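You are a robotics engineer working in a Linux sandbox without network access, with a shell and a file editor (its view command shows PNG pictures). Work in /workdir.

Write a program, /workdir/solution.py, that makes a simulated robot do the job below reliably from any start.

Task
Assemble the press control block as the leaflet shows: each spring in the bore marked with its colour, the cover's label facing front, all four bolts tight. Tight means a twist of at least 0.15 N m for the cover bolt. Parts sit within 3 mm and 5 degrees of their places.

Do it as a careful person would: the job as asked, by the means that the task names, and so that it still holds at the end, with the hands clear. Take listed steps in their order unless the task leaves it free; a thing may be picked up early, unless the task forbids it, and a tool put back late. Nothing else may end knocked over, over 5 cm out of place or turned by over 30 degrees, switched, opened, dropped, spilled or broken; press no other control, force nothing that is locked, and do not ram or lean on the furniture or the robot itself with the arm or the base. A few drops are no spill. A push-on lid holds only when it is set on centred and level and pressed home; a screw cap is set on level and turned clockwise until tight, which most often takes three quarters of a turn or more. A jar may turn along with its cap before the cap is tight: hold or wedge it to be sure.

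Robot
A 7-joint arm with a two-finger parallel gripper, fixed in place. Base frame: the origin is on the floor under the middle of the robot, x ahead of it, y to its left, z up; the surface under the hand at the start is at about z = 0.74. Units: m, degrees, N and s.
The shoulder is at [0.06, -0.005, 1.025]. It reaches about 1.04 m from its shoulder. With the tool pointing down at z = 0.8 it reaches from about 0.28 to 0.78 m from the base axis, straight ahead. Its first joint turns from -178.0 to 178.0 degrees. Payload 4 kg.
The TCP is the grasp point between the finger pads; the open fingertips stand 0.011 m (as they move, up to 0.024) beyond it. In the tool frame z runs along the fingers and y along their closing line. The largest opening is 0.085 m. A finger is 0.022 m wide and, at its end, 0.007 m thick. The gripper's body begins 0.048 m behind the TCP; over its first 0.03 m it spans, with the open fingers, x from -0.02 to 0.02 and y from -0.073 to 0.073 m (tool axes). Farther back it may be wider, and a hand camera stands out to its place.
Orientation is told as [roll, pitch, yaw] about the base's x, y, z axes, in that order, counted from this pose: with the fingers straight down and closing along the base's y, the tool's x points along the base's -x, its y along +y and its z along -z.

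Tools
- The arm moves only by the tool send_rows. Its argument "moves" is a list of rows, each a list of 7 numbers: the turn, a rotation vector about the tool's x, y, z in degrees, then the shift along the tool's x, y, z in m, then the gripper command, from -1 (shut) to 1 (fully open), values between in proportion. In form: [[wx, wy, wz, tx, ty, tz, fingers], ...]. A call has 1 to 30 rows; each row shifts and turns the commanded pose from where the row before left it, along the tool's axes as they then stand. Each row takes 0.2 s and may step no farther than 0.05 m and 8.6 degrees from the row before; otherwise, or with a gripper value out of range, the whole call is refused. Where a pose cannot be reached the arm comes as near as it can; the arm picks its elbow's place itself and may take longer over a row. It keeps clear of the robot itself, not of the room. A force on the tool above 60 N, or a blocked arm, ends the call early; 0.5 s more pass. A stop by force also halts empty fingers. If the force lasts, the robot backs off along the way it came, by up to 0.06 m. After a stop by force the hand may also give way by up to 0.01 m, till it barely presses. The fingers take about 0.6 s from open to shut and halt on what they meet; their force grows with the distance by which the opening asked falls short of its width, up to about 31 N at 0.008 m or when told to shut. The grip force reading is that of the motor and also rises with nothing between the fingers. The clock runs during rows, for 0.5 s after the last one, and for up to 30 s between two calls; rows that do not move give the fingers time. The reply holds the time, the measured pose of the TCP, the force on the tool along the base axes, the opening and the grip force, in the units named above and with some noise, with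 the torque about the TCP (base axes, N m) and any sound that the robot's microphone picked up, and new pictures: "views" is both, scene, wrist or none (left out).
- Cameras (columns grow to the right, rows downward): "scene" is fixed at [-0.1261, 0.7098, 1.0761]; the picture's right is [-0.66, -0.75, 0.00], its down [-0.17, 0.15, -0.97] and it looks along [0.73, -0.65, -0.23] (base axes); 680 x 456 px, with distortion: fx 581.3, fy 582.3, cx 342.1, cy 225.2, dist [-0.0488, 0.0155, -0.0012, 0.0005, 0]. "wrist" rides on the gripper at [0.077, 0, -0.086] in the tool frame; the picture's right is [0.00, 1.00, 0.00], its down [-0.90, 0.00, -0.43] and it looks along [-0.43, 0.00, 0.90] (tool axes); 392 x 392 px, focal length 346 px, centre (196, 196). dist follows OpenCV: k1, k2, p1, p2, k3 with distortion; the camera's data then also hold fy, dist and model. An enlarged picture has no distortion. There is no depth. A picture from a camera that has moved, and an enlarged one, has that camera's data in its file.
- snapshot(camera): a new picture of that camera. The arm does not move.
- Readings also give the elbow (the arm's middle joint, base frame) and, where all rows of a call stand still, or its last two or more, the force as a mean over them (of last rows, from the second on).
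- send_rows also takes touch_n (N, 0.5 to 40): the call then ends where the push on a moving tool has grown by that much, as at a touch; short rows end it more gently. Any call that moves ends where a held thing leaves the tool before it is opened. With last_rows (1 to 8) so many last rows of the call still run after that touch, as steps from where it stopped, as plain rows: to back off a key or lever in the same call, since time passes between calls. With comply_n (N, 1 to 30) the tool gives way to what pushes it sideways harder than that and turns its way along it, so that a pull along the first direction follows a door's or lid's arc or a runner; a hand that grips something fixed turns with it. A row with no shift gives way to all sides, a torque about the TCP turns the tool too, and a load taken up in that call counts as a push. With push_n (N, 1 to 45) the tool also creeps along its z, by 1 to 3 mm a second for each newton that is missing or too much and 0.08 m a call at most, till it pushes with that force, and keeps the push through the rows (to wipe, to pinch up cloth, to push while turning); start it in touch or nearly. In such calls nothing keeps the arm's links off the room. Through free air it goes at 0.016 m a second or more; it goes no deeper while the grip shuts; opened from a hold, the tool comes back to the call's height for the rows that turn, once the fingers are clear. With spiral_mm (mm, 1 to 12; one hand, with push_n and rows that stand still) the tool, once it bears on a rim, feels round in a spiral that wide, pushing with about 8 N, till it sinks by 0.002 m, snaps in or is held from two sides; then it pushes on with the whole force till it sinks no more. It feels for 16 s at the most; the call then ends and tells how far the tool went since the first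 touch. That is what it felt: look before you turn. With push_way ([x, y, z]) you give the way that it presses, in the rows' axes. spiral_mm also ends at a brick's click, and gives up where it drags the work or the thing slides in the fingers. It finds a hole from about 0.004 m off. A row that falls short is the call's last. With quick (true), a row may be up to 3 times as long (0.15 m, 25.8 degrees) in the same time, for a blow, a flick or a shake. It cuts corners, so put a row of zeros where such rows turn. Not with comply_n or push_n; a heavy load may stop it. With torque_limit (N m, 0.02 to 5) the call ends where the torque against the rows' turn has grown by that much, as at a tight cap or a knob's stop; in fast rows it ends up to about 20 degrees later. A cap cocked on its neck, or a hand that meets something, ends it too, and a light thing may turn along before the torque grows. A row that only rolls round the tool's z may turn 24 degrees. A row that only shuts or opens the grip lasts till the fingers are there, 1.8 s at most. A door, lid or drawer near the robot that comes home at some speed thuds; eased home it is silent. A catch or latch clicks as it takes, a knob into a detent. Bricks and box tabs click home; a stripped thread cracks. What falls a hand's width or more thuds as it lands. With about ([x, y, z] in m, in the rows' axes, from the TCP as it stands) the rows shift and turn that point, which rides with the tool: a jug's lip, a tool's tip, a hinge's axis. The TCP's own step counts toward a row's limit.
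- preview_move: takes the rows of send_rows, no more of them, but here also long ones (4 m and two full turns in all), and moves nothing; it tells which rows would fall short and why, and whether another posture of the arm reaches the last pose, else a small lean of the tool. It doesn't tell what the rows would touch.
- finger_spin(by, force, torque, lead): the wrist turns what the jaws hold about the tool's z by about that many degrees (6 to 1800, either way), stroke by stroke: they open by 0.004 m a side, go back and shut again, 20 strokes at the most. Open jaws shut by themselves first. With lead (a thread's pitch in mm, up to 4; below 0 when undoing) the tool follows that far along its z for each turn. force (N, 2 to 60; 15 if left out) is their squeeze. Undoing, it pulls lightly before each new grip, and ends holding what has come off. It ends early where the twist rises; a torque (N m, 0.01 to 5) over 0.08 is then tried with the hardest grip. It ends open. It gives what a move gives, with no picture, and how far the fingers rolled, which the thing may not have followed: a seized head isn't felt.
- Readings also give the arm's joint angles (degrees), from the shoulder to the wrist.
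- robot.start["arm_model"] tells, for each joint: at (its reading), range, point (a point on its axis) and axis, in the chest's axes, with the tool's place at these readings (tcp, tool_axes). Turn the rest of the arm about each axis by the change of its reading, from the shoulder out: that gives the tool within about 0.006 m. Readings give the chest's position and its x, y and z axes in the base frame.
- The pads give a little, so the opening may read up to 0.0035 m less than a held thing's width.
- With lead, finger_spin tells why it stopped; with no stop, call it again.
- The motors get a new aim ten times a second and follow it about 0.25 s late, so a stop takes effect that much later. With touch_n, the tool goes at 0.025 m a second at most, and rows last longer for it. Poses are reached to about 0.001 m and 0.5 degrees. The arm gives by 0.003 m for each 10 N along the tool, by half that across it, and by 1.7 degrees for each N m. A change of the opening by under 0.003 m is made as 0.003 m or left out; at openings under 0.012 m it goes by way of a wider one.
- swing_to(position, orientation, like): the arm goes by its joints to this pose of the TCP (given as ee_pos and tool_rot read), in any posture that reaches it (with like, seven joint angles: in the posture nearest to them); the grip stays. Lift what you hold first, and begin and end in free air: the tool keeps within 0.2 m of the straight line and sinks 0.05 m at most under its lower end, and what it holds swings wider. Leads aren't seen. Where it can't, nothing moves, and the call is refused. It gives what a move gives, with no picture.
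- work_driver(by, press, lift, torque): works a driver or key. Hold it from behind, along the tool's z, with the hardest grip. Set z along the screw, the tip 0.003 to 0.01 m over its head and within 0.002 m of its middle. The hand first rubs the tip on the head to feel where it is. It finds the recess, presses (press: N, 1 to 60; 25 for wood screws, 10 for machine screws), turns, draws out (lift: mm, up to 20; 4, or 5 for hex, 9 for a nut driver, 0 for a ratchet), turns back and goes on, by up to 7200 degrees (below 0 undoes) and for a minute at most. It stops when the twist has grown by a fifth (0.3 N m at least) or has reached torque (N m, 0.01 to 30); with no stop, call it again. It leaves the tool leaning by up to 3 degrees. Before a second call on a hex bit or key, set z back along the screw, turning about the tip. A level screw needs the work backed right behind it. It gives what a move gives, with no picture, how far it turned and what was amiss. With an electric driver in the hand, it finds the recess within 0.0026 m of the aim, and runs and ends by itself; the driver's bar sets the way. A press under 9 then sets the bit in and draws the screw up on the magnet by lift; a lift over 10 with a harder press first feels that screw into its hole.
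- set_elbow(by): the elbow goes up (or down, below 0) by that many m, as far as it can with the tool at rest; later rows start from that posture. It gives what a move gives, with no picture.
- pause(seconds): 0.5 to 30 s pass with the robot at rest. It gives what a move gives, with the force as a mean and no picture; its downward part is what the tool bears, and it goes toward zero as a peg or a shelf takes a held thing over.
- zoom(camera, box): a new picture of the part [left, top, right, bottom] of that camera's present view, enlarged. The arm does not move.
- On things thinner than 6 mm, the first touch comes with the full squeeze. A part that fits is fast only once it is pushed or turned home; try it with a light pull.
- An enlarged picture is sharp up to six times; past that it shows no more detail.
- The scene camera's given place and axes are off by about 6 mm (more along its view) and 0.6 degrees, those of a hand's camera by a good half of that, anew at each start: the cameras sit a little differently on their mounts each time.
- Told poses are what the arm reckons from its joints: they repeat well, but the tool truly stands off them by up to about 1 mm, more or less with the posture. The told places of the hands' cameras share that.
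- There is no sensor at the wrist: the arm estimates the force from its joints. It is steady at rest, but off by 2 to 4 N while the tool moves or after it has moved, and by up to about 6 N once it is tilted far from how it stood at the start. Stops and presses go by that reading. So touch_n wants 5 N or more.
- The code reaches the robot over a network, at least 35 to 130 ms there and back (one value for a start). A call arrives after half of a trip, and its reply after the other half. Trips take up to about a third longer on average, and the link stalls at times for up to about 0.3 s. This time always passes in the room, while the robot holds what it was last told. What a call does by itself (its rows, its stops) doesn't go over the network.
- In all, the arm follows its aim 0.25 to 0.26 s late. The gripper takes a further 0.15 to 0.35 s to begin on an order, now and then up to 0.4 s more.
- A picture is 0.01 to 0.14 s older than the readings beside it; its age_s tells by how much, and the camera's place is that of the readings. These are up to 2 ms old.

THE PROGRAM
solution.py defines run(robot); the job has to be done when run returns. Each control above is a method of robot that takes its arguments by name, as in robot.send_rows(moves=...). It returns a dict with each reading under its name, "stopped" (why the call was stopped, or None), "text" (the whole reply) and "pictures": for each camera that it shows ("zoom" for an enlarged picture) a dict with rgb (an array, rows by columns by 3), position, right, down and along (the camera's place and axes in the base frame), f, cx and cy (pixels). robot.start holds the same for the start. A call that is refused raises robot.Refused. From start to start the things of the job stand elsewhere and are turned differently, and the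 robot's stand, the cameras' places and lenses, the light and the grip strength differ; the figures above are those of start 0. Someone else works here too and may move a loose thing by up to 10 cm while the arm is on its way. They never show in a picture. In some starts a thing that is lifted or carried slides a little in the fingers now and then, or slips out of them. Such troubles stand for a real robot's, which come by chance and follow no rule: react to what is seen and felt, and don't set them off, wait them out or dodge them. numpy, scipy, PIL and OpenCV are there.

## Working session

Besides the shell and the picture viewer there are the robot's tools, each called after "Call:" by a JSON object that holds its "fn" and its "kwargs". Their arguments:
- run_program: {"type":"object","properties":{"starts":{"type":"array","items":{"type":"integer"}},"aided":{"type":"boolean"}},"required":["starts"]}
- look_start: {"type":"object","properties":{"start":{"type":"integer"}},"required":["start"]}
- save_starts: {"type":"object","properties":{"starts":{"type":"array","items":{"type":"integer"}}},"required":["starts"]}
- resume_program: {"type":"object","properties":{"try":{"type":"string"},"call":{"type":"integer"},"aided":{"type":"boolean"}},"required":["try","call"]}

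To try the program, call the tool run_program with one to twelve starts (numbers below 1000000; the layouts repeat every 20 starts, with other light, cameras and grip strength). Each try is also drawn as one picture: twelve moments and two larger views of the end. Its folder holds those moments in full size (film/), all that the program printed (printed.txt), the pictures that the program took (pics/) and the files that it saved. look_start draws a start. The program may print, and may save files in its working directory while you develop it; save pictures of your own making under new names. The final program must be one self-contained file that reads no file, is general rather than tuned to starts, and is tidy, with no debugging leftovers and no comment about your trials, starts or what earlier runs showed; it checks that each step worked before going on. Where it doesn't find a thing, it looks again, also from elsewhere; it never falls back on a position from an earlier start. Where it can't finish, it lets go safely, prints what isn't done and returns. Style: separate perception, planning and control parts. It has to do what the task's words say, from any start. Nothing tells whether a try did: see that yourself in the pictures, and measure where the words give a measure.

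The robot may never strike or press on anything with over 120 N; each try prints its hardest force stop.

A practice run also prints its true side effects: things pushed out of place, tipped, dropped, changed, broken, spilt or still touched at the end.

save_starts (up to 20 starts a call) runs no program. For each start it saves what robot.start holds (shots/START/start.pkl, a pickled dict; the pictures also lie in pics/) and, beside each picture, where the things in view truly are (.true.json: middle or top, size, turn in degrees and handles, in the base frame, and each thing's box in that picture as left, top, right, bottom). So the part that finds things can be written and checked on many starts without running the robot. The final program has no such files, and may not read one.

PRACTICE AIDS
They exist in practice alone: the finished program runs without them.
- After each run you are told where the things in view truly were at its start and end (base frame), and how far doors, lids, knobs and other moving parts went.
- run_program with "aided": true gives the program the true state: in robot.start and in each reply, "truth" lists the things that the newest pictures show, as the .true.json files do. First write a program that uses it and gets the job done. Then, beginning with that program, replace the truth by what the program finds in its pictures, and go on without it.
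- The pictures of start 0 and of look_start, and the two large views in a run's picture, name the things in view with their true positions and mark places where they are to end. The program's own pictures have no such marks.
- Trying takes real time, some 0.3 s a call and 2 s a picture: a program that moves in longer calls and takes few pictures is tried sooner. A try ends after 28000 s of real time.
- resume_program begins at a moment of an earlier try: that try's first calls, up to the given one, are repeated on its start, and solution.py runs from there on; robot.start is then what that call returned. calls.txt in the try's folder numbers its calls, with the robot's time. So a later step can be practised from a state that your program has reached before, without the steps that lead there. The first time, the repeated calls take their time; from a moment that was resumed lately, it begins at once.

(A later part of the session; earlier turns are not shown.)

```bash
cd /workdir; ls; ls src dev; wc -l src/*.py; cat src/a_model.py
```

```text
dev
pics
runs
shots
solution.py
src
start0
dev:
benches.pkl
build.py
check_plan.py
check_survey.py
data.py
fuse.py
geo1.py
h_collect.py
main.py
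rect.npy
rings.py
sheet.py
sheet0.png
sheet1.png
sheet2.png
sheet3.png
sheetw.png
survey_x.py
t.png
t2.png
t_rings.png
tiles.py
xlib.py

src:
a_model.py
b_view.py
c_block.py
d_survey.py
e_close.py
f_reach.py
g_plan.py
h_arm.py
  235 src/a_model.py
  244 src/b_view.py
   96 src/c_block.py
  214 src/d_survey.py
  110 src/e_close.py
   76 src/f_reach.py
  230 src/g_plan.py
  107 src/h_arm.py
 1312 total
"""Assemble the press control block: cages, poppets, springs, orifice, dowels, cover and bolts.

The file has five sections: the parts' drawings, perception, planning, control and the job.
Lengths are in metres and angles in degrees; positions are in the robot's base frame.
"""
from dataclasses import dataclass, field, replace
from functools import cached_property
from itertools import permutations, product

import cv2
import numpy as np
from scipy.optimize import least_squares
from scipy.spatial.transform import Rotation

# ======================================================================================
# The parts' drawings
# ======================================================================================

MM = 0.001
UP = np.array([0.0, 0.0, 1.0])
NOMINAL_TABLE = 0.74

# The block's frame lies in the middle of its top: x from its front to its back, y to the left.
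BLOCK_SIZE = np.array([84, 200, 56]) * MM
BORE_PITCH = 56 * MM
BORE_RADIUS = 15.7 * MM
MARK_X = -34.5 * MM
MARK_RADIUS = 6.5 * MM
ORIFICE_HOLE = (16 * MM, -28 * MM)
DOWEL_HOLES = ((16 * MM, 28 * MM), (-16 * MM, -28 * MM))
BOLT_HOLES = tuple((x * MM, y * MM) for x, y in ((18, 82), (-18, -82), (-18, 82), (18, -82)))
COLOURS = ("green", "red", "blue")

# The cover's frame is laid like the block's, so its label faces along -x.
COVER_SIZE = np.array([56, 184, 32]) * MM
COVER_HOLE_RADIUS = 4.5 * MM

RACK_HEIGHT, KEY_HEIGHT, KEY_STAND = 25 * MM, 84 * MM, (48 * MM, 35 * MM)
LEAFLET_WIDTH, LEAFLET_HEIGHT, LEAFLET_DEPTH, LEAFLET_TILT = 0.42, 0.27, 0.2, 26.0


@dataclass(frozen=True)
class Kind:
    """A round part. Its sizes are given in millimetres and kept in metres."""
    name: str
    radius: float
    length: float
    foot_radius: float
    rings: tuple        # the edges on its top, as (radius, height)
    grip_depth: float   # how far the fingers reach down from its top
    mouth: float        # where its hole begins, over the block's top
    seated: float       # where its top ends, over the block's top
    look: str           # the paint or shade by which it is found
    raised: float = 0   # how far a rack lifts it off the table

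    def __post_init__(self):
        for size in ("radius", "length", "foot_radius", "grip_depth", "mouth", "seated", "raised"):
            object.__setattr__(self, size, getattr(self, size) * MM)
        object.__setattr__(self, "rings", tuple((r * MM, z * MM) for r, z in self.rings))


CAGE = Kind("cage", 15.5, 54, 15.5, ((15, 0), (10.1, 0), (9.1, -1)), 16, 0, 10, "grey")
POPPET = Kind("poppet", 9, 54, 9, ((8.5, 0), (7, 0), (6.2, -0.8)), 16, 10, 18, "grey")
SPRINGS = {colour: Kind(f"{colour} spring", 6, 38, 6, ((5.9, -1), (3.8, -1)), 13, 18, 26, colour, 7)
           for colour in COLOURS}
ORIFICE = Kind("orifice", 6, 24, 6, ((5, 0), (6, -1), (1.2, 0)), 9, 0, 12, "brass")
DOWEL = Kind("dowel", 5, 30, 5, ((4, 0), (5, -1)), 11, 0, 14, "grey")
BOLT = Kind("bolt", 6.5, 53, 4, ((6.4, -0.6), (3.6, 0)), 8, 32, 40, "dark", 5)
BOLT_PITCH, BOLT_THREAD = 1.25 * MM, 5 * MM


def trace(*words, **values):
    pass


def unit(v):
    return v / np.linalg.norm(v, axis=-1, keepdims=True)


def wrap(angle):
    return (angle + 180.0) % 360.0 - 180.0


def turn_z(angle):
    c, s = np.cos(np.radians(angle)), np.sin(np.radians(angle))
    return np.array([[c, -s, 0.0], [s, c, 0.0], [0.0, 0.0, 1.0]])


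def turn_y(angle):
    c, s = np.cos(np.radians(angle)), np.sin(np.radians(angle))
    return np.array([[c, 0.0, s], [0.0, 1.0, 0.0], [-s, 0.0, c]])


def bearing(v):
    return float(np.degrees(np.arctan2(v[1], v[0])))


def flat_distance(p, q):
    return float(np.hypot(p[0] - q[0], p[1] - q[1]))


@dataclass
class Frame:
    """A level frame: its origin and its turn about the vertical."""
    origin: np.ndarray
    yaw: float

    def point(self, x, y, z=0.0):
        return self.origin + turn_z(self.yaw) @ (x, y, z)

    def local(self, points):
        return (points - self.origin) @ turn_z(self.yaw)


@dataclass
class Prism:
    """An upright box with rounded sides; its frame lies in the middle of its top."""
    frame: Frame
    half: tuple = (0.0, 0.0)
    radius: float = 0.0

    def beside(self, points):
        """How far the points are from its footprint; below zero inside."""
        out = np.abs(self.frame.local(points)[..., :2]) - self.half
        return (np.linalg.norm(np.maximum(out, 0), axis=-1) + np.minimum(out.max(axis=-1), 0)
                - self.radius)

    def distance(self, points):
        beside, above = self.beside(points), points[..., 2] - self.frame.origin[2]
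        return (np.hypot(np.maximum(beside, 0), np.maximum(above, 0))
                + np.minimum(np.maximum(beside, above), 0))

    def corners(self, floor, margin=0.0):
        x, y = np.add(self.half, self.radius + margin)
        return np.array([self.frame.point(*corner) for corner in
                         product((-x, x), (-y, y), (floor - self.frame.origin[2], margin))])


@dataclass
class Leaflet:
    """The leaning leaflet; its frame lies in the middle of its foot, with x to its back."""
    frame: Frame

    def distance(self, points):
        x, y, z = np.moveaxis(self.frame.local(points), -1, 0)
        tilt = np.radians(LEAFLET_TILT)
        return np.max([z * np.sin(tilt) - x * np.cos(tilt), np.abs(y) - LEAFLET_WIDTH / 2,
                       z - LEAFLET_HEIGHT, x - LEAFLET_DEPTH], axis=0) - 5 * MM

    def corners(self, floor, margin=0.0):
        half = LEAFLET_WIDTH / 2 + 0.012
        outline = ((-margin, floor - self.frame.origin[2]), (LEAFLET_DEPTH, 0),
                   (LEAFLET_HEIGHT * np.tan(np.radians(LEAFLET_TILT)), LEAFLET_HEIGHT + 0.01))
        return np.array([self.frame.point(x, y, z) for x, z in outline for y in (-half, half)])


@dataclass(eq=False)
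class Part:
    """A round part that stands upright, with the middle of its top."""
    kind: Kind
    top: np.ndarray

    @property
    def solid(self):
        return Prism(Frame(self.top, 0.0), radius=self.kind.radius)


def cover_solid(frame):
    return Prism(frame, tuple(COVER_SIZE[:2] / 2))


TOOL_DOWN = np.diag([-1.0, 1.0, -1.0])
CAMERA_PLACE = np.array([0.077, 0.0, -0.086])
CAMERA_ALONG = unit(np.array([-0.4293, 0.0, 0.9031]))
CAMERA_AXES = np.array([(0, 1, 0), np.cross(CAMERA_ALONG, (0, 1, 0)), CAMERA_ALONG]).T
FULL_OPENING = 0.085


def fingertip(opening):
    """How far the fingertips stand beyond the TCP."""
    return float(np.interp(opening, [0, 0.02, 0.04, 0.06, 0.085],
                           [0.024, 0.0235, 0.0215, 0.018, 0.011]))


def finger_boxes(opening):
    """Boxes around the finger on the tool's +y side, as their lowest and highest corners."""
    pad, tip = opening / 2, fingertip(opening)
    return [((-0.011, pad, tip - 0.016), (0.011, pad + 0.008, tip)),
            ((-0.011, pad, tip - 0.036), (0.011, pad + 0.015, tip - 0.016)),
            ((-0.018, pad, tip - 0.056), (0.018, pad + 0.028, tip - 0.036))]


def finger_corners(opening, margin=1.5 * MM):
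    """The corners of both fingers' boxes in the tool's frame."""
    return [np.array(list(product(*zip(np.subtract(low, margin), np.add(high, margin))))) * side
            for low, high in finger_boxes(opening) for side in ((1, 1, 1), (1, -1, 1))]


@dataclass
class Pose:
    """A tool pose with a level closing line. A positive lean lifts the camera over the TCP."""
    place: np.ndarray
    heading: float
    lean: float = 0.0

    @property
    def axes(self):
        return turn_z(self.heading) @ turn_y(self.lean) @ TOOL_DOWN

    def moved(self, by):
        return replace(self, place=self.place + by)

    def at_height(self, z):
        return replace(self, place=np.array([self.place[0], self.place[1], z]))

    def toward(self, other, share):
        return Pose(self.place + share * (other.place - self.place),
                    self.heading + share * (other.heading - self.heading),
                    self.lean + share * (other.lean - self.lean))


@dataclass
class Grip:
    """How a thing sits in the hand: the lean at which it is upright, and where its top then is
    from the TCP, in level axes turned by the tool's heading."""
    lean: float
    offset: np.ndarray

    def pose(self, top, heading):
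        return Pose(top - turn_z(heading) @ self.offset, heading, self.lean)

    def top(self, pose):
        return pose.place + turn_z(pose.heading) @ turn_y(pose.lean - self.lean) @ self.offset
```

```bash
cd /workdir; cat src/b_view.py src/c_block.py
```

```text
# ======================================================================================
# Perception
# ======================================================================================

# Hues are told against the table's, as the logarithms of red and of blue over green.
GREY = np.array([0.24, 0.09])
PAINTS = {"green": (-0.72, -0.42), "red": (1.46, 0.0), "blue": (-0.26, 0.82), "brass": (0.6, -0.7)}


@dataclass
class Optics:
    """What is learnt about the hand camera: its mount's error and how it shows the table."""
    mount: np.ndarray = field(default_factory=lambda: np.zeros(6))
    table_rgb: np.ndarray = field(default_factory=lambda: np.array([130.0, 160.0, 134.0]))


def table_colour(view):
    """The table's colour in the view; None if it shows too little of the table."""
    red, green, blue = cv2.split(cv2.GaussianBlur(view.rgb, (0, 0), 2))
    table = (green > 1.06 * red) & (green > 1.04 * blue) & (green > 60)
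    return np.median(view.rgb[table], axis=0) if table.mean() > 0.1 else None


class View:
    """A picture of the hand camera, with the error of the camera's mount taken out."""

    def __init__(self, picture, opening, optics):
        self.table_rgb = optics.table_rgb
        self.shades = {}
        self.rgb = picture["rgb"].astype(np.float32)
        self.focal = float(picture["f"])
        self.centre = np.array([picture["cx"], picture["cy"]], float)
        self.opening = opening
        told = np.array([picture["right"], picture["down"], picture["along"]], float).T
        self.told_axes = Rotation.from_matrix(told).as_matrix()
        self.told_place = np.array(picture["position"], float)
        self.tool_axes = self.told_axes @ CAMERA_AXES.T
        self.tool_place = self.told_place - self.tool_axes @ CAMERA_PLACE
        self.set_mount(optics.mount)

    def set_mount(self, mount):
        self.place = self.told_place + self.told_axes @ mount[:3]
        self.axes = self.told_axes @ Rotation.from_rotvec(mount[3:]).as_matrix()

    def project(self, points):
        seen = (points - self.place) @ self.axes
        return self.centre - 0.5 + self.focal * seen[..., :2] / np.maximum(seen[..., 2:], 1e-3)

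    def on_level(self, pixels, z):
        """Where the pixels' rays meet the level plane at height z."""
        slope = (np.asarray(pixels, float) + 0.5 - self.centre) / self.focal
        rays = slope @ self.axes[:, :2].T + self.axes[:, 2]
        return self.place + rays * ((z - self.place[2]) / np.minimum(rays[..., 2:], -1e-3))

    def pixel_size(self, point):
        return float((point - self.place) @ self.axes[:, 2]) / self.focal

    def pick(self, image, pixels):
        """The image's values at the pixels; zero outside of it."""
        flat = pixels.reshape(-1, 2).astype(np.float32)
        count = len(flat)
        grid = np.resize(flat, (count // 1024 + 1, 1024, 2))
        values = cv2.remap(image, grid, None, cv2.INTER_LINEAR, borderValue=0)
        return values.reshape(-1, *image.shape[2:])[:count].reshape(
            *pixels.shape[:-1], *image.shape[2:])

    def sample(self, image, points):
        return self.pick(image, self.project(points))

    def blot(self, mask, corners):
        """Clear from the mask what a convex body with these corners covers."""
        if np.min((corners - self.place) @ self.axes[:, 2]) > 0.01:
            cv2.fillConvexPoly(mask, cv2.convexHull(self.project(corners).round().astype(np.int32)), 0)

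    @cached_property
    def clear(self):
        """One where the fingers don't hide the room."""
        mask = np.ones(self.rgb.shape[:2], np.float32)
        for corners in finger_corners(self.opening):
            self.blot(mask, self.tool_place + corners @ self.tool_axes.T)
        return mask

    @cached_property
    def gradients(self):
        smooth = cv2.GaussianBlur(np.sqrt(self.rgb + 8), (0, 0), 1.1)
        return [cv2.Sobel(smooth, cv2.CV_32F, *order, scale=1 / 8) for order in ((1, 0), (0, 1))]

    def edge_strength(self, pixels, normals):
        """How sharply the picture changes across the normals at the pixels."""
        along_x, along_y = (self.pick(image, pixels) for image in self.gradients)
        across = along_x * normals[..., :1] + along_y * normals[..., 1:]
        beside = along_x * normals[..., 1:] - along_y * normals[..., :1]
        return np.maximum(np.linalg.norm(across, axis=-1) - np.linalg.norm(beside, axis=-1), 0)

    @cached_property
    def relative(self):
        """Red, green and blue as shares of the table's."""
        return ((cv2.GaussianBlur(self.rgb, (0, 0), 0.6) + 6) / (self.table_rgb + 6)).astype(np.float32)

    @cached_property
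    def hue(self):
        return np.log(self.relative[..., ::2] / self.relative[..., 1:2])

    def paint(self, colour):
        way = np.subtract(PAINTS[colour], (0, 0) if colour == "green" else GREY)
        seen = self.hue - (PAINTS[colour] - way)
        share = seen @ way / (way @ way)
        aside = np.abs(seen @ (way[1], -way[0])) / (way @ way)
        return 2.5 * (share - np.maximum(aside - 0.15, 0) - 0.25)

    def shade(self, look):
        """From zero to one: how much each pixel shows of a paint, grey, white, dark or the table."""
        if look not in self.shades:
            if look in PAINTS:
                amount = self.paint(look)
            elif look == "grey":
                amount = 1.5 * self.hue[..., 0] / GREY[0] - 0.25
            elif look == "white":
                amount = np.minimum(self.shade("grey"), 4 * (self.relative[..., 0] - 0.9))
            elif look == "dark":
                amount = np.minimum(2 * self.shade("grey"), 2.5 * (0.85 - self.relative.max(axis=-1)))
            else:
                amount = np.linalg.norm(self.hue - (-0.02, 0), axis=-1) < 0.14
            self.shades[look] = np.clip(amount, 0, 1).astype(np.float32)
        return self.shades[look]


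# ---- Fitting outlines to edges ----

FAINT_EDGE = 0.12


@dataclass
class Outline:
    """Points on a thing's edges and the edges' directions there."""
    points: np.ndarray
    tangents: np.ndarray

    def __add__(self, other):
        return Outline(np.vstack([self.points, other.points]),
                       np.vstack([self.tangents, other.tangents]))

    def placed(self, origin, axes=np.eye(3)):
        return Outline(origin + self.points @ axes.T, self.tangents @ axes.T)

    def only(self, keep):
        return Outline(self.points[keep], self.tangents[keep])

    def seen_in(self, view):
        """The points' pixels and the edges' normals in the picture."""
        pixels = view.project(self.points)
        ahead = unit(view.project(self.points + 0.1 * MM * self.tangents) - pixels + 1e-9)
        return pixels, ahead[:, ::-1] * (1, -1)


def arc(radius, centre=(0, 0, 0), middle=0.0, span=360.0, count=40):
    """A level arc around the bearing `middle`."""
    count = max(4, round(count * span / 360))
    angles = np.radians(middle + span * ((np.arange(count) + 0.5) / count - 0.5))
    cos, sin, zero = np.cos(angles), np.sin(angles), np.zeros(count)
    return Outline(np.asarray(centre) + radius * np.c_[cos, sin, zero], np.c_[-sin, cos, zero])


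def line(start, end, count):
    points = np.linspace(start, end, count + 2)[1:-1]
    return Outline(points, np.tile(unit(np.subtract(end, start)), (count, 1)))


def joined(outlines):
    outlines = list(outlines)
    return sum(outlines[1:], outlines[0])


def edge_score(strength):
    return np.mean(strength / (strength + 2 * FAINT_EDGE), axis=-1)


def shift_scores(view, outline, shifts):
    """How well the outline lies on the picture's edges after each of the shifts."""
    _, normals = outline.seen_in(view)
    return np.concatenate(
        [edge_score(view.edge_strength(view.project(outline.points + some[:, None]), normals))
         for some in np.array_split(shifts, len(shifts) // 1000 + 1)])


def level_shifts(reach, step):
    ticks = np.arange(-reach, reach + step / 2, step)
    x, y = np.meshgrid(ticks, ticks)
    return np.c_[x.ravel(), y.ravel(), np.zeros(x.size)][np.hypot(x, y).ravel() <= reach]


def nearest_edges(view, outline, reach):
    """For each point: its pixel, its normal, the way to the nearest edge and that edge's weight."""
    pixels, normals = outline.seen_in(view)
    offsets = np.arange(-reach - 0.5, reach + 0.6, 0.5)
    strength = view.edge_strength(pixels[:, None] + offsets[:, None] * normals[:, None],
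                                  normals[:, None])
    before, middle, after = strength[:, :-2], strength[:, 1:-1], strength[:, 2:]
    peaks = np.where((middle >= before) & (middle > after), middle, 0)
    peaks = peaks / (peaks + FAINT_EDGE)
    rows = np.arange(len(pixels))
    best = np.argmax(peaks * np.exp(-0.5 * (offsets[1:-1] / reach) ** 2), axis=1)
    a, b, c = before[rows, best], middle[rows, best], after[rows, best]
    fine = np.clip(0.25 * (a - c) / np.minimum(a - 2 * b + c, -1e-6), -0.25, 0.25)
    return pixels, normals, offsets[1:-1][best] + fine, peaks[rows, best]


def share_on_edges(view, outline):
    _, _, offset, weight = nearest_edges(view, outline, 2.5)
    return np.mean((np.abs(offset) < 1.3) & (weight > 0.5))


def fit_outline(views, outline_of, guess, spread):
    """Adjust the parameters of `outline_of` to the edges in the views.

    `spread` tells how far each parameter may be off. Returns the parameters and the share of
    the outline that lies on edges.
    """
    guess, spread = np.asarray(guess, float), np.asarray(spread, float)
    values = guess
    for reach in (4.0, 2.5, 1.5):
        found = [nearest_edges(view, outline_of(values), reach) for view in views]

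        def misfit(scaled):
            points = outline_of(guess + scaled * spread).points
            gaps = [weight * (np.sum((view.project(points) - pixels) * normals, axis=1) - offset)
                    for view, (pixels, normals, offset, weight) in zip(views, found)]
            return np.concatenate(gaps + [0.5 * scaled])

        fit = least_squares(misfit, (values - guess) / spread, loss="cauchy", f_scale=0.25 * reach)
        values = guess + fit.x * spread
    return values, float(np.mean([share_on_edges(view, outline_of(values)) for view in views]))


def locate(view, outline, near, reach):
    """Find an outline that lies level within `reach` of `near`: its place and how well it fits."""
    step = max(1.5 * view.pixel_size(near), reach / 45)
    shifts = level_shifts(reach, step)
    rough = near + shifts[np.argmax(shift_scores(view, outline.placed(near), shifts))]
    shift, share = fit_outline([view], lambda xy: outline.placed(rough + (*xy, 0)),
                               (0, 0), (MM, MM))
    return rough + (*shift, 0), share


# ---- The block and the camera's mount ----

@dataclass
class Block(Frame):
    """The block's frame, with the place along it of each colour's bore."""
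    bore_y: dict

    @property
    def table(self):
        return float(self.origin[2] - BLOCK_SIZE[2])

    @property
    def solid(self):
        return Prism(self, tuple(BLOCK_SIZE[:2] / 2))

    def mark(self, colour):
        return self.point(MARK_X, self.bore_y[colour])


def find_marks(view, level, tolerance):
    """The round colour marks that could lie at this height, as (colour, place)."""
    marks = []
    for colour in COLOURS:
        mask = (view.shade(colour) * view.clear > 0.35).astype(np.uint8)
        for rim in cv2.findContours(mask, cv2.RETR_EXTERNAL, cv2.CHAIN_APPROX_NONE)[0]:
            rim = rim[:, 0]
            if len(rim) < 8 or rim.min() < 1 or rim.max() > len(mask) - 2:
                continue
            points = view.on_level(rim, level)
            moments = cv2.moments((points[:, :2] - points[0, :2]).astype(np.float32) / MM)
            if moments["m00"] <= 0:
                continue
            place = points[0] + np.array([moments["m10"], moments["m01"], 0]) / moments["m00"] * MM
            pixel = view.pixel_size(place)
            radii = np.linalg.norm(points - place, axis=1) + pixel / 2
            if (abs(radii.mean() - MARK_RADIUS) < tolerance * MARK_RADIUS + pixel / 2
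                    and radii.std() < 0.06 * MARK_RADIUS + 0.3 * pixel):
                marks.append((colour, place))
    return marks


def find_block(view, level):
    """The block, from its three marks in a row and the bores behind them; None if unseen."""
    marks = find_marks(view, level, tolerance=0.4)
    for first, middle, last in permutations(marks, 3):
        span = first[1] - last[1]
        if (len({first[0], middle[0], last[0]}) < 3
                or abs(np.linalg.norm(span) / (2 * BORE_PITCH) - 1) > 0.12
                or np.linalg.norm(last[1] + span / 2 - middle[1]) > 3 * MM):
            continue
        yaw = wrap(bearing(span) - 90)
        block = Block(middle[1] - turn_z(yaw) @ (MARK_X, 0, 0), yaw,
                      {first[0]: BORE_PITCH, middle[0]: 0.0, last[0]: -BORE_PITCH})
        behind, before = (np.array([block.point(MARK_X + x, y) for y in np.linspace(-0.09, 0.09, 30)
                                    for x in side * np.array([0.012, 0.02, 0.05, 0.065])])
                          for side in (1, -1))
        table = view.shade("table")
        if view.sample(table, behind).mean() < 0.25 < view.sample(table, before).mean():
            return block
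    return None


def sight_marks(view, block, reach):
    """Where the view shows the block's marks, if within `reach` of their places."""
    return {colour: locate(view, arc(MARK_RADIUS), place, MM)[0]
            for colour, place in find_marks(view, block.origin[2], tolerance=0.2)
            if flat_distance(place, block.mark(colour)) < reach}


def calibrate(views, block):
    """The camera's mount and the block's frame that agree with all sightings of the marks."""
    sightings = [(view, colour, view.project(place)) for view in views
                 for colour, place in sight_marks(view, block, reach=0.03).items()]
    if len({id(view) for view, _, _ in sightings}) < 0.7 * len(views):
        return None
    spread = np.array([5 * MM] * 3 + [0.008] * 3 + [0.03] * 3 + [5.0])

    def solution(scaled):
        values = scaled * spread
        return values[:6], replace(block, origin=block.origin + values[6:9],
                                   yaw=block.yaw + values[9])

    def misfit(scaled):
        mount, placed = solution(scaled)
        for view in views:
            view.set_mount(mount)
        gaps = [(view.project(placed.mark(colour)) - pixel) * view.pixel_size(placed.mark(colour))
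                for view, colour, pixel in sightings]
        return np.r_[np.ravel(gaps) / (0.3 * MM), scaled]

    fit = least_squares(misfit, np.zeros(10), loss="soft_l1", f_scale=2.0)
    if np.median(np.abs(fit.fun[:-10])) > 2.5:
        return None
    return solution(fit.x)
```

```bash
cd /workdir; cat src/d_survey.py src/e_close.py src/f_reach.py
```

```text
# ---- The survey of the bench ----

@dataclass
class Bench:
    """What stands on the table."""
    block: Block
    leaflet: Leaflet = None
    cover: Frame = None
    fixtures: list = field(default_factory=list)
    parts: list = field(default_factory=list)

    def solids(self):
        things = [self.block.solid, self.leaflet, self.cover and cover_solid(self.cover)]
        return [thing for thing in things if thing] + self.fixtures + [p.solid for p in self.parts]


def disc(radius):
    """A round filter kernel with a radius in cells."""
    ticks = np.arange(-np.ceil(radius), np.ceil(radius) + 1)
    return np.clip(radius + 0.5 - np.hypot(*np.meshgrid(ticks, ticks)), 0, 1).astype(np.float32)


class Chart:
    """Lays views over one another on level planes. A thing is sharp only at its own height."""

    HALF, CELL = np.array([0.4, 0.64]), 1.5 * MM

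    def __init__(self, views, block):
        self.views = views
        self.table = block.table
        self.corner = Frame(block.point(*-self.HALF, -BLOCK_SIZE[2]), block.yaw)
        self.size = tuple(int(cells) for cells in 2 * self.HALF / self.CELL)
        self.clear = [view.clear for view in views]
        self.bare = self.mean("table", 0, unseen=0.5)
        self.clear = [view.clear * self.over_table(view) for view in views]

    def over_table(self, view):
        """One where the view looks at the table's top or at what stands on it."""
        bare = cv2.erode((self.bare > 0.9).astype(np.uint8), np.ones((7, 7), np.uint8))
        rim = max(cv2.findContours(bare, cv2.RETR_EXTERNAL, cv2.CHAIN_APPROX_SIMPLE)[0],
                  key=cv2.contourArea)
        beyond = np.ones_like(view.clear)
        view.blot(beyond, np.array([self.place(cell, 0) for cell in cv2.convexHull(rim)[:, 0]]))
        return 1 - beyond

    def place(self, cell, height):
        return self.corner.point(cell[0] * self.CELL, cell[1] * self.CELL, height)

    def lay(self, view, image, height):
        lens = np.array([[view.focal, 0, view.centre[0] - 0.5],
                         [0, view.focal, view.centre[1] - 0.5], [0, 0, 1]])
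        plane = np.c_[turn_z(self.corner.yaw)[:, :2] * self.CELL,
                      self.place((0, 0), height) - view.place]
        return cv2.warpPerspective(image, lens @ view.axes.T @ plane, self.size,
                                   flags=cv2.INTER_LINEAR | cv2.WARP_INVERSE_MAP)

    def sums(self, look, height, hiding=()):
        """The summed look at that height, and how many views see each cell past `hiding`."""
        total, count = 0, 0
        for view, clear in zip(self.views, self.clear):
            clear = clear.copy()
            for solid in hiding:
                view.blot(clear, solid.corners(self.table, 2 * MM))
            total += self.lay(view, view.shade(look) * clear, height)
            count += self.lay(view, clear, height)
        return total, count

    def mean(self, look, height, unseen=0.0):
        total, count = self.sums(look, height)
        return np.where(count > 0.5, total / np.maximum(count, 0.5), unseen).astype(np.float32)

    def erase(self, image, solid, margin):
        """Clear the solid's footprint from the chart."""
        cells = self.corner.local(solid.corners(self.table, margin))[:, :2] / self.CELL
        cv2.fillConvexPoly(image, cv2.convexHull(cells.round().astype(np.int32)), 0)

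    def boxes(self, mask, height, narrowest):
        """The upright boxes around the mask's patches, each with its longer side along y."""
        kernel = (disc(narrowest / 2 / self.CELL) > 0.5).astype(np.uint8)
        mask = cv2.morphologyEx(mask.astype(np.uint8), cv2.MORPH_OPEN, kernel)
        for rim in cv2.findContours(mask, cv2.RETR_EXTERNAL, cv2.CHAIN_APPROX_SIMPLE)[0]:
            middle, (across, along), angle = cv2.minAreaRect(rim)
            if across > along:
                across, along, angle = along, across, angle + 90
            yield Prism(Frame(self.place(middle, height), self.corner.yaw + angle),
                        ((across + 1) * self.CELL / 2, (along + 1) * self.CELL / 2))

    def spots(self, look, height, radius, hiding):
        """How much each cell looks like the middle of a round top of that radius."""
        total, count = self.sums(look, height, hiding)
        inner, outer = disc(radius / self.CELL), disc((radius + 5 * MM) / self.CELL)
        gap = disc((radius + 1.5 * MM) / self.CELL)
        ring = outer - np.pad(gap, (len(outer) - len(gap)) // 2)
        within, around = (cv2.filter2D(total, -1, kernel) / np.maximum(
            cv2.filter2D(count, -1, kernel), 0.9 * kernel.sum()) for kernel in (inner, ring))
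        return (within - around) * (cv2.filter2D(count, -1, ring) > 0.8 * ring.sum())


def find_leaflet(chart):
    """The leaflet, from the straight foot of the large patch that hides the table."""
    cell = 4 * chart.CELL
    hidden = cv2.resize(1 - chart.bare, None, fx=0.25, fy=0.25, interpolation=cv2.INTER_AREA)
    width, best = round(LEAFLET_WIDTH / cell), (0.55, None)
    pattern = np.zeros((width + 9 - width % 2, 27), np.float32)
    pattern[:, 11:13] = -1 / (2 * width)
    pattern[:, 13:] = -0.3 / (14 * 8)
    pattern[4:-4, 13:] = 1 / (14 * width)
    for angle in np.arange(-45, 45, 0.5):
        turn = cv2.getRotationMatrix2D((hidden.shape[1] / 2, hidden.shape[0] / 2), angle, 1)
        turned = cv2.warpAffine(hidden, turn, hidden.shape[::-1], borderValue=0.5)
        _, score, _, foot = cv2.minMaxLoc(cv2.filter2D(turned, -1, pattern))
        if score > best[0]:
            foot = cv2.invertAffineTransform(turn) @ (foot[0] - 0.5, foot[1], 1)
            best = score, Leaflet(Frame(chart.place(4 * foot + 1.5, 0), chart.corner.yaw + angle))
    return best[1]


def cover_outline():
    x, y = COVER_SIZE[:2] / 2
    corners = [(-x, -y, 0), (x, -y, 0), (x, y, 0), (-x, y, 0)]
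    return joined([arc(COVER_HOLE_RADIUS, (*hole, 0), count=20) for hole in BOLT_HOLES]
                  + [line(corners[i - 1], corners[i], (30, 12)[i % 2]) for i in range(4)])


def label_evidence(views, cover):
    """Above zero if the label is on the frame's front, below zero if it is on its back."""
    evidence = 0.0
    for view, side in product(views, (1, -1)):
        middle, flanks = (np.array([cover.point(-side * COVER_SIZE[0] / 2, y * MM, z * MM)
                                    for y in places for z in (-13, -16, -19)])
                          for places in (range(-30, 31, 4), (-80, -72, -64, 64, 72, 80)))
        facing = unit(view.place - middle.mean(axis=0)) @ turn_z(cover.yaw) @ (-side, 0, 0)
        if (facing > 0.15 and view.sample(view.clear, middle).min() > 0.9
                and view.sample(view.shade("blue"), flanks).mean() > 0.4):
            white = 1 - view.sample(view.shade("blue"), middle).mean()
            evidence += side * facing * np.clip(4 * (white - 0.3), -1, 1)
    return evidence


def find_cover(chart, blocked):
    """The cover's frame, turned so that the label is most likely on its front."""
    blue = chart.mean("blue", COVER_SIZE[2])
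    for solid in blocked:
        chart.erase(blue, solid, 0.0)
    for box in chart.boxes(cv2.blur(blue, (3, 3)) > 0.7, COVER_SIZE[2], narrowest=0.018):
        if np.all(np.abs(2 * np.array(box.half) - COVER_SIZE[:2]) < (0.012, 0.02)):
            cover = box.frame
            return replace(cover, yaw=wrap(cover.yaw + 180 * (label_evidence(chart.views, cover) < 0)))
    return None


def find_fixtures(chart, blocked):
    """The white racks, the key's stand and the key's red handle."""
    white, red = chart.mean("white", RACK_HEIGHT - 3 * MM), chart.mean("red", KEY_HEIGHT - 9 * MM)
    for solid in blocked:
        chart.erase(white, solid, 8 * MM)
        chart.erase(red, solid, 4 * MM)
    white = cv2.morphologyEx(white, cv2.MORPH_CLOSE, np.ones((13, 13), np.uint8))
    fixtures = [box for box in chart.boxes(white > 0.6, RACK_HEIGHT, narrowest=0.027)
                if box.half[0] < 0.035 and box.half[1] > 0.1]
    for handle in chart.boxes(red > 0.7, KEY_HEIGHT, narrowest=0.008):
        if handle.half[1] > 0.022:
            stand = Frame(handle.frame.point(0, 0, KEY_STAND[1] - KEY_HEIGHT), handle.frame.yaw)
            fixtures += [replace(handle, radius=2 * MM), Prism(stand, (KEY_STAND[0] / 2,) * 2)]
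    return fixtures


def find_parts(chart, bench, blocked, least):
    """The round parts that stand on the table or in a rack, the likeliest first."""
    racks = [solid for solid in bench.fixtures if solid.half[1] > 0.1]
    blocked = blocked + [solid for solid in bench.fixtures if solid.half[1] <= 0.1]
    tall = [solid for solid in (bench.block.solid, bench.leaflet) if solid]
    scores = {}
    for kind, height, weight in [(CAGE, 54, 1.15), (POPPET, 54, 1.0), (DOWEL, 30, 1.0),
                                 (ORIFICE, 24, 1.4), (BOLT, 58, 1.35),
                                 *((spring, 35, 1.3) for spring in SPRINGS.values())]:
        hiding = tall + racks * (kind.look == "grey")
        scores[kind] = weight * chart.spots(kind.look, height * MM, kind.radius, hiding)
        for solid in blocked + racks * (not kind.raised):
            chart.erase(scores[kind], solid, 0.6 * kind.radius)
    parts = []
    while True:
        kind = max(scores, key=lambda kind: scores[kind].max())
        _, best, _, cell = cv2.minMaxLoc(scores[kind])
        if best < least:
            return parts
        place = chart.place(cell, kind.length)
        racked = any(rack.beside(place) < -11 * MM for rack in racks)
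        part = Part(kind, place + UP * kind.raised * racked)
        real = racked or kind is not BOLT
        for other in scores if real else [kind]:
            chart.erase(scores[other], part.solid, other.radius)
        if real:
            part.score = best
            parts.append(part)


def survey_bench(views, block, least=0.45):
    """Everything on the table around the block."""
    chart = Chart(views, block)
    bench = Bench(block, find_leaflet(chart))
    blocked = [block.solid]
    if bench.leaflet:
        foot = bench.leaflet.frame
        blocked.append(Prism(replace(foot, origin=foot.point(LEAFLET_DEPTH, 0)),
                             (LEAFLET_DEPTH, LEAFLET_WIDTH / 2)))
    bench.cover = find_cover(chart, blocked)
    if bench.cover:
        blocked.append(cover_solid(bench.cover))
    bench.fixtures = find_fixtures(chart, blocked)
    bench.parts = find_parts(chart, bench, blocked, least)
    return bench


# ---- Close looks ----

SURE_FIT = 0.5


def top_outline(kind):
    return joined(arc(radius, (0, 0, z), count=36) for radius, z in kind.rings)


def locate_part(view, part, reach):
    """The part's top, if the part stands within `reach` of where it was last seen."""
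    kind = part.kind
    top, share = locate(view, top_outline(kind), part.top, reach)
    face = top + arc(0.75 * kind.radius).points
    painted = kind.look not in PAINTS or view.sample(view.shade(kind.look), face).mean() > 0.3
    trace("locate", kind.name, share=share, moved=(top - part.top) / MM, painted=painted)
    return top if share > SURE_FIT and painted else None


def seated_height(view, kind, hole):
    """How far over the given place the top of a part in that hole is; None if there is none."""
    outline = top_outline(kind)
    step = 1.5 * view.pixel_size(hole)
    beside = unit(np.cross(UP, view.place - hole))
    shifts = np.array([beside * aside + UP * z for aside in np.arange(-1.5 * MM, 1.6 * MM, step)
                       for z in np.arange(-8 * MM, 40 * MM, 1.5 * step)])
    rough = shifts[np.argmax(shift_scores(view, outline.placed(hole), shifts))]
    shift, share = fit_outline([view], lambda shift: outline.placed(hole + shift),
                               rough, (0.3 * MM, 0.3 * MM, 2 * MM))
    trace("seated", kind.name, share=share, shift=shift / MM)
    return shift[2] if share > 0.8 * SURE_FIT else None


def locate_cover(view, cover, reach):
    """The cover's frame, if the cover lies within `reach` of the given one."""
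    outline = cover_outline()
    outline = outline.only(view.sample(
        view.clear, outline.placed(cover.origin, turn_z(cover.yaw)).points) > 0.9)
    if len(outline.points) < 40:
        return None
    shifts = level_shifts(reach, 1.5 * view.pixel_size(cover.origin))
    yaws = cover.yaw + np.arange(-2.5, 2.6, 0.5)
    scores = [shift_scores(view, outline.placed(cover.origin, turn_z(yaw)), shifts) for yaw in yaws]
    yaw, shift = np.unravel_index(np.argmax(scores), np.shape(scores))
    values, share = fit_outline([view], lambda v: outline.placed(v[:3], turn_z(v[3])),
                                (*cover.origin + shifts[shift], yaws[yaw]), (MM, MM, 2 * MM, 1))
    trace("cover", share=share, moved=(values[:3] - cover.origin) / MM, yaw=values[3] - cover.yaw)
    return Frame(values[:3], values[3]) if share > SURE_FIT else None


def locate_hole(view, near):
    """The mouth of the cover's bolt hole near that place, if it is seen."""
    mouth, share = locate(view, arc(COVER_HOLE_RADIUS), near, 3 * MM)
    trace("hole", share=share, moved=(mouth - near) / MM)
    return mouth if share > SURE_FIT else None


def flank_outline(kind, camera):
    """The foot and the sides of an upright part, as a camera at that place from its top sees them."""
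    radius, away = kind.foot_radius, np.hypot(*camera[:2])
    if away < radius + 4 * MM:
        return None
    graze, foot = np.degrees(np.arccos(radius / away)), 0.7 * MM - kind.length
    outline = arc(radius, (0, 0, foot), bearing(camera), 1.6 * graze, count=60)
    for side in (1, -1):
        x, y, _ = turn_z(bearing(camera) + side * graze) @ (radius, 0, 0)
        outline += line((x, y, -kind.grip_depth - 4 * MM), (x, y, foot), 8)
    return outline


def measure_grip(view, pose, grip, face, flank=None):
    """How the held thing now sits in the hand; None if it isn't seen there.

    `face` and `flank` outline its top and its lower part, in level axes turned by the heading.
    The thing can only slide in the plane of the pads and tilt about their closing line.
    """
    top, axes = grip.top(pose), turn_z(pose.heading)
    whole = face + flank if flank else face

    def placed(outline, values):
        return outline.placed(top + axes @ values[:3],
                              axes @ turn_y(pose.lean - grip.lean + values[3]))

    def search(reach, sinks, sides, tilts):
        step = 1.5 * view.pixel_size(top)
        shifts = np.array(list(product(np.arange(-reach, reach, step), sides, sinks)))
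        scores = [shift_scores(view, placed(face, (0, 0, 0, tilt)), shifts @ axes.T) for tilt in tilts]
        tilt, shift = np.unravel_index(np.argmax(scores), np.shape(scores))
        values = np.r_[shifts[shift], tilts[tilt]]
        if flank:
            tilts = np.arange(min(tilts) - 2, max(tilts) + 2, 0.25)
            values[3] = max(tilts, key=lambda tilt: shift_scores(
                view, placed(whole, (*values[:3], tilt)), np.zeros((1, 3)))[0])
        return fit_outline([view], lambda values: placed(whole, values), values,
                           (MM, MM, 0.5 * MM, 1))

    values, share = search(1.5 * MM, (0,), np.arange(-4, 5) * 0.2 * MM, (0,))
    first = share
    if share < 0.75:
        slid = search(9 * MM, np.arange(-13, 4) * MM, (values[1],),
                      np.arange(-24, 25, 4.0) if flank else np.arange(-12, 13, 1.5))
        if slid[1] > share + 0.08:
            values, share = slid
    trace("grip", first=first, share=share, shift=values[:3] / MM, tilt=values[3])
    if share < 0.7 * SURE_FIT:
        return None
    lean = grip.lean - values[3]
    return Grip(lean, turn_y(lean - pose.lean) @ ((top - pose.place) @ axes + values[:3]))


# ======================================================================================
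# Planning
# ======================================================================================

SHOULDER = np.array([0.06, 0.0, 1.025])
UPPER_ARM, FOREARM, WRIST_TO_TCP = 0.4208, 0.3143, 0.3095
LONGEST_STRETCH = 0.715
WRIST_BEND_RANGE, WRIST_ROLL_LIMIT = (10.0, 110.0), 140.0
NADIR_LEAN = 25.4


def natural_heading(place):
    """The heading with the wrist in the middle of its roll and the camera on the far side."""
    return bearing(place - SHOULDER) + 180.0


def unwound(pose):
    """The same pose with its heading counted from the middle of the wrist's roll."""
    natural = natural_heading(pose.place)
    return replace(pose, heading=natural + wrap(pose.heading - natural))


def reachable(pose, slack=0.0):
    """Whether the arm, with its elbow up, takes the pose with some of its range to spare."""
    along = pose.axes[:, 2]
    wrist = pose.place - WRIST_TO_TCP * along - SHOULDER
    stretch, radius = np.linalg.norm(wrist), np.hypot(*wrist[:2])
    if not (0.28 < stretch < LONGEST_STRETCH + slack and radius > 0.14):
        return False
    rise = np.arcsin(wrist[2] / stretch) - np.arccos(
        (FOREARM ** 2 + stretch ** 2 - UPPER_ARM ** 2) / (2 * FOREARM * stretch))
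    forearm = np.r_[np.cos(rise) * wrist[:2] / radius, np.sin(rise)]
    return WRIST_BEND_RANGE[0] < np.degrees(np.arccos(forearm @ along)) < WRIST_BEND_RANGE[1]


def viewpoint(target, distance, heading, lean):
    """The pose from which the camera looks straight at the target from that distance."""
    axes = Pose(target, heading, lean).axes
    return Pose(target - axes @ (CAMERA_PLACE + distance * CAMERA_ALONG), heading, lean)


def overview(target, height):
    """The most upright view of the target, from that height over it, that the arm reaches."""
    for lean in np.arange(NADIR_LEAN, 75, 3):
        distance = height / np.cos(np.radians(lean - NADIR_LEAN))
        pose = viewpoint(target, distance, natural_heading(target), lean)
        if reachable(pose):
            return pose
    return None


def search_poses():
    """High views over the whole bench, from its middle outward."""
    targets = [SHOULDER * (1, 1, 0) + turn_z(angle) @ (radius, 0, NOMINAL_TABLE)
               for radius in (0.52, 0.72) for angle in (10, 45, -25, 80, -60)]
    return [pose for pose in (overview(target, 0.55) for target in targets) if pose]


def calibration_poses(block):
    """Views of the block's marks from all sides."""
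    target = block.point(MARK_X, 0)
    poses = [viewpoint(target, distance, natural_heading(target) + twist, lean)
             for twist, lean, distance in ((0, 22, 0.27), (-45, 15, 0.3), (-90, 35, 0.22),
                                           (-90, 0, 0.22), (0, 0, 0.24), (45, 15, 0.3),
                                           (90, 0, 0.22), (90, 35, 0.22))]
    return [pose for pose in poses if reachable(pose)]


def survey_poses(block):
    """Overlapping views of the table all round the block."""
    lanes = np.linspace(0.43, -0.43, 6)
    spots = [(-0.13, y) for y in lanes] + [(0.11, y) for y in lanes[::-1]]
    poses = [overview(block.point(x, y, -BLOCK_SIZE[2]), 0.43) for x, y in spots]
    return [pose for pose in poses if pose]
```

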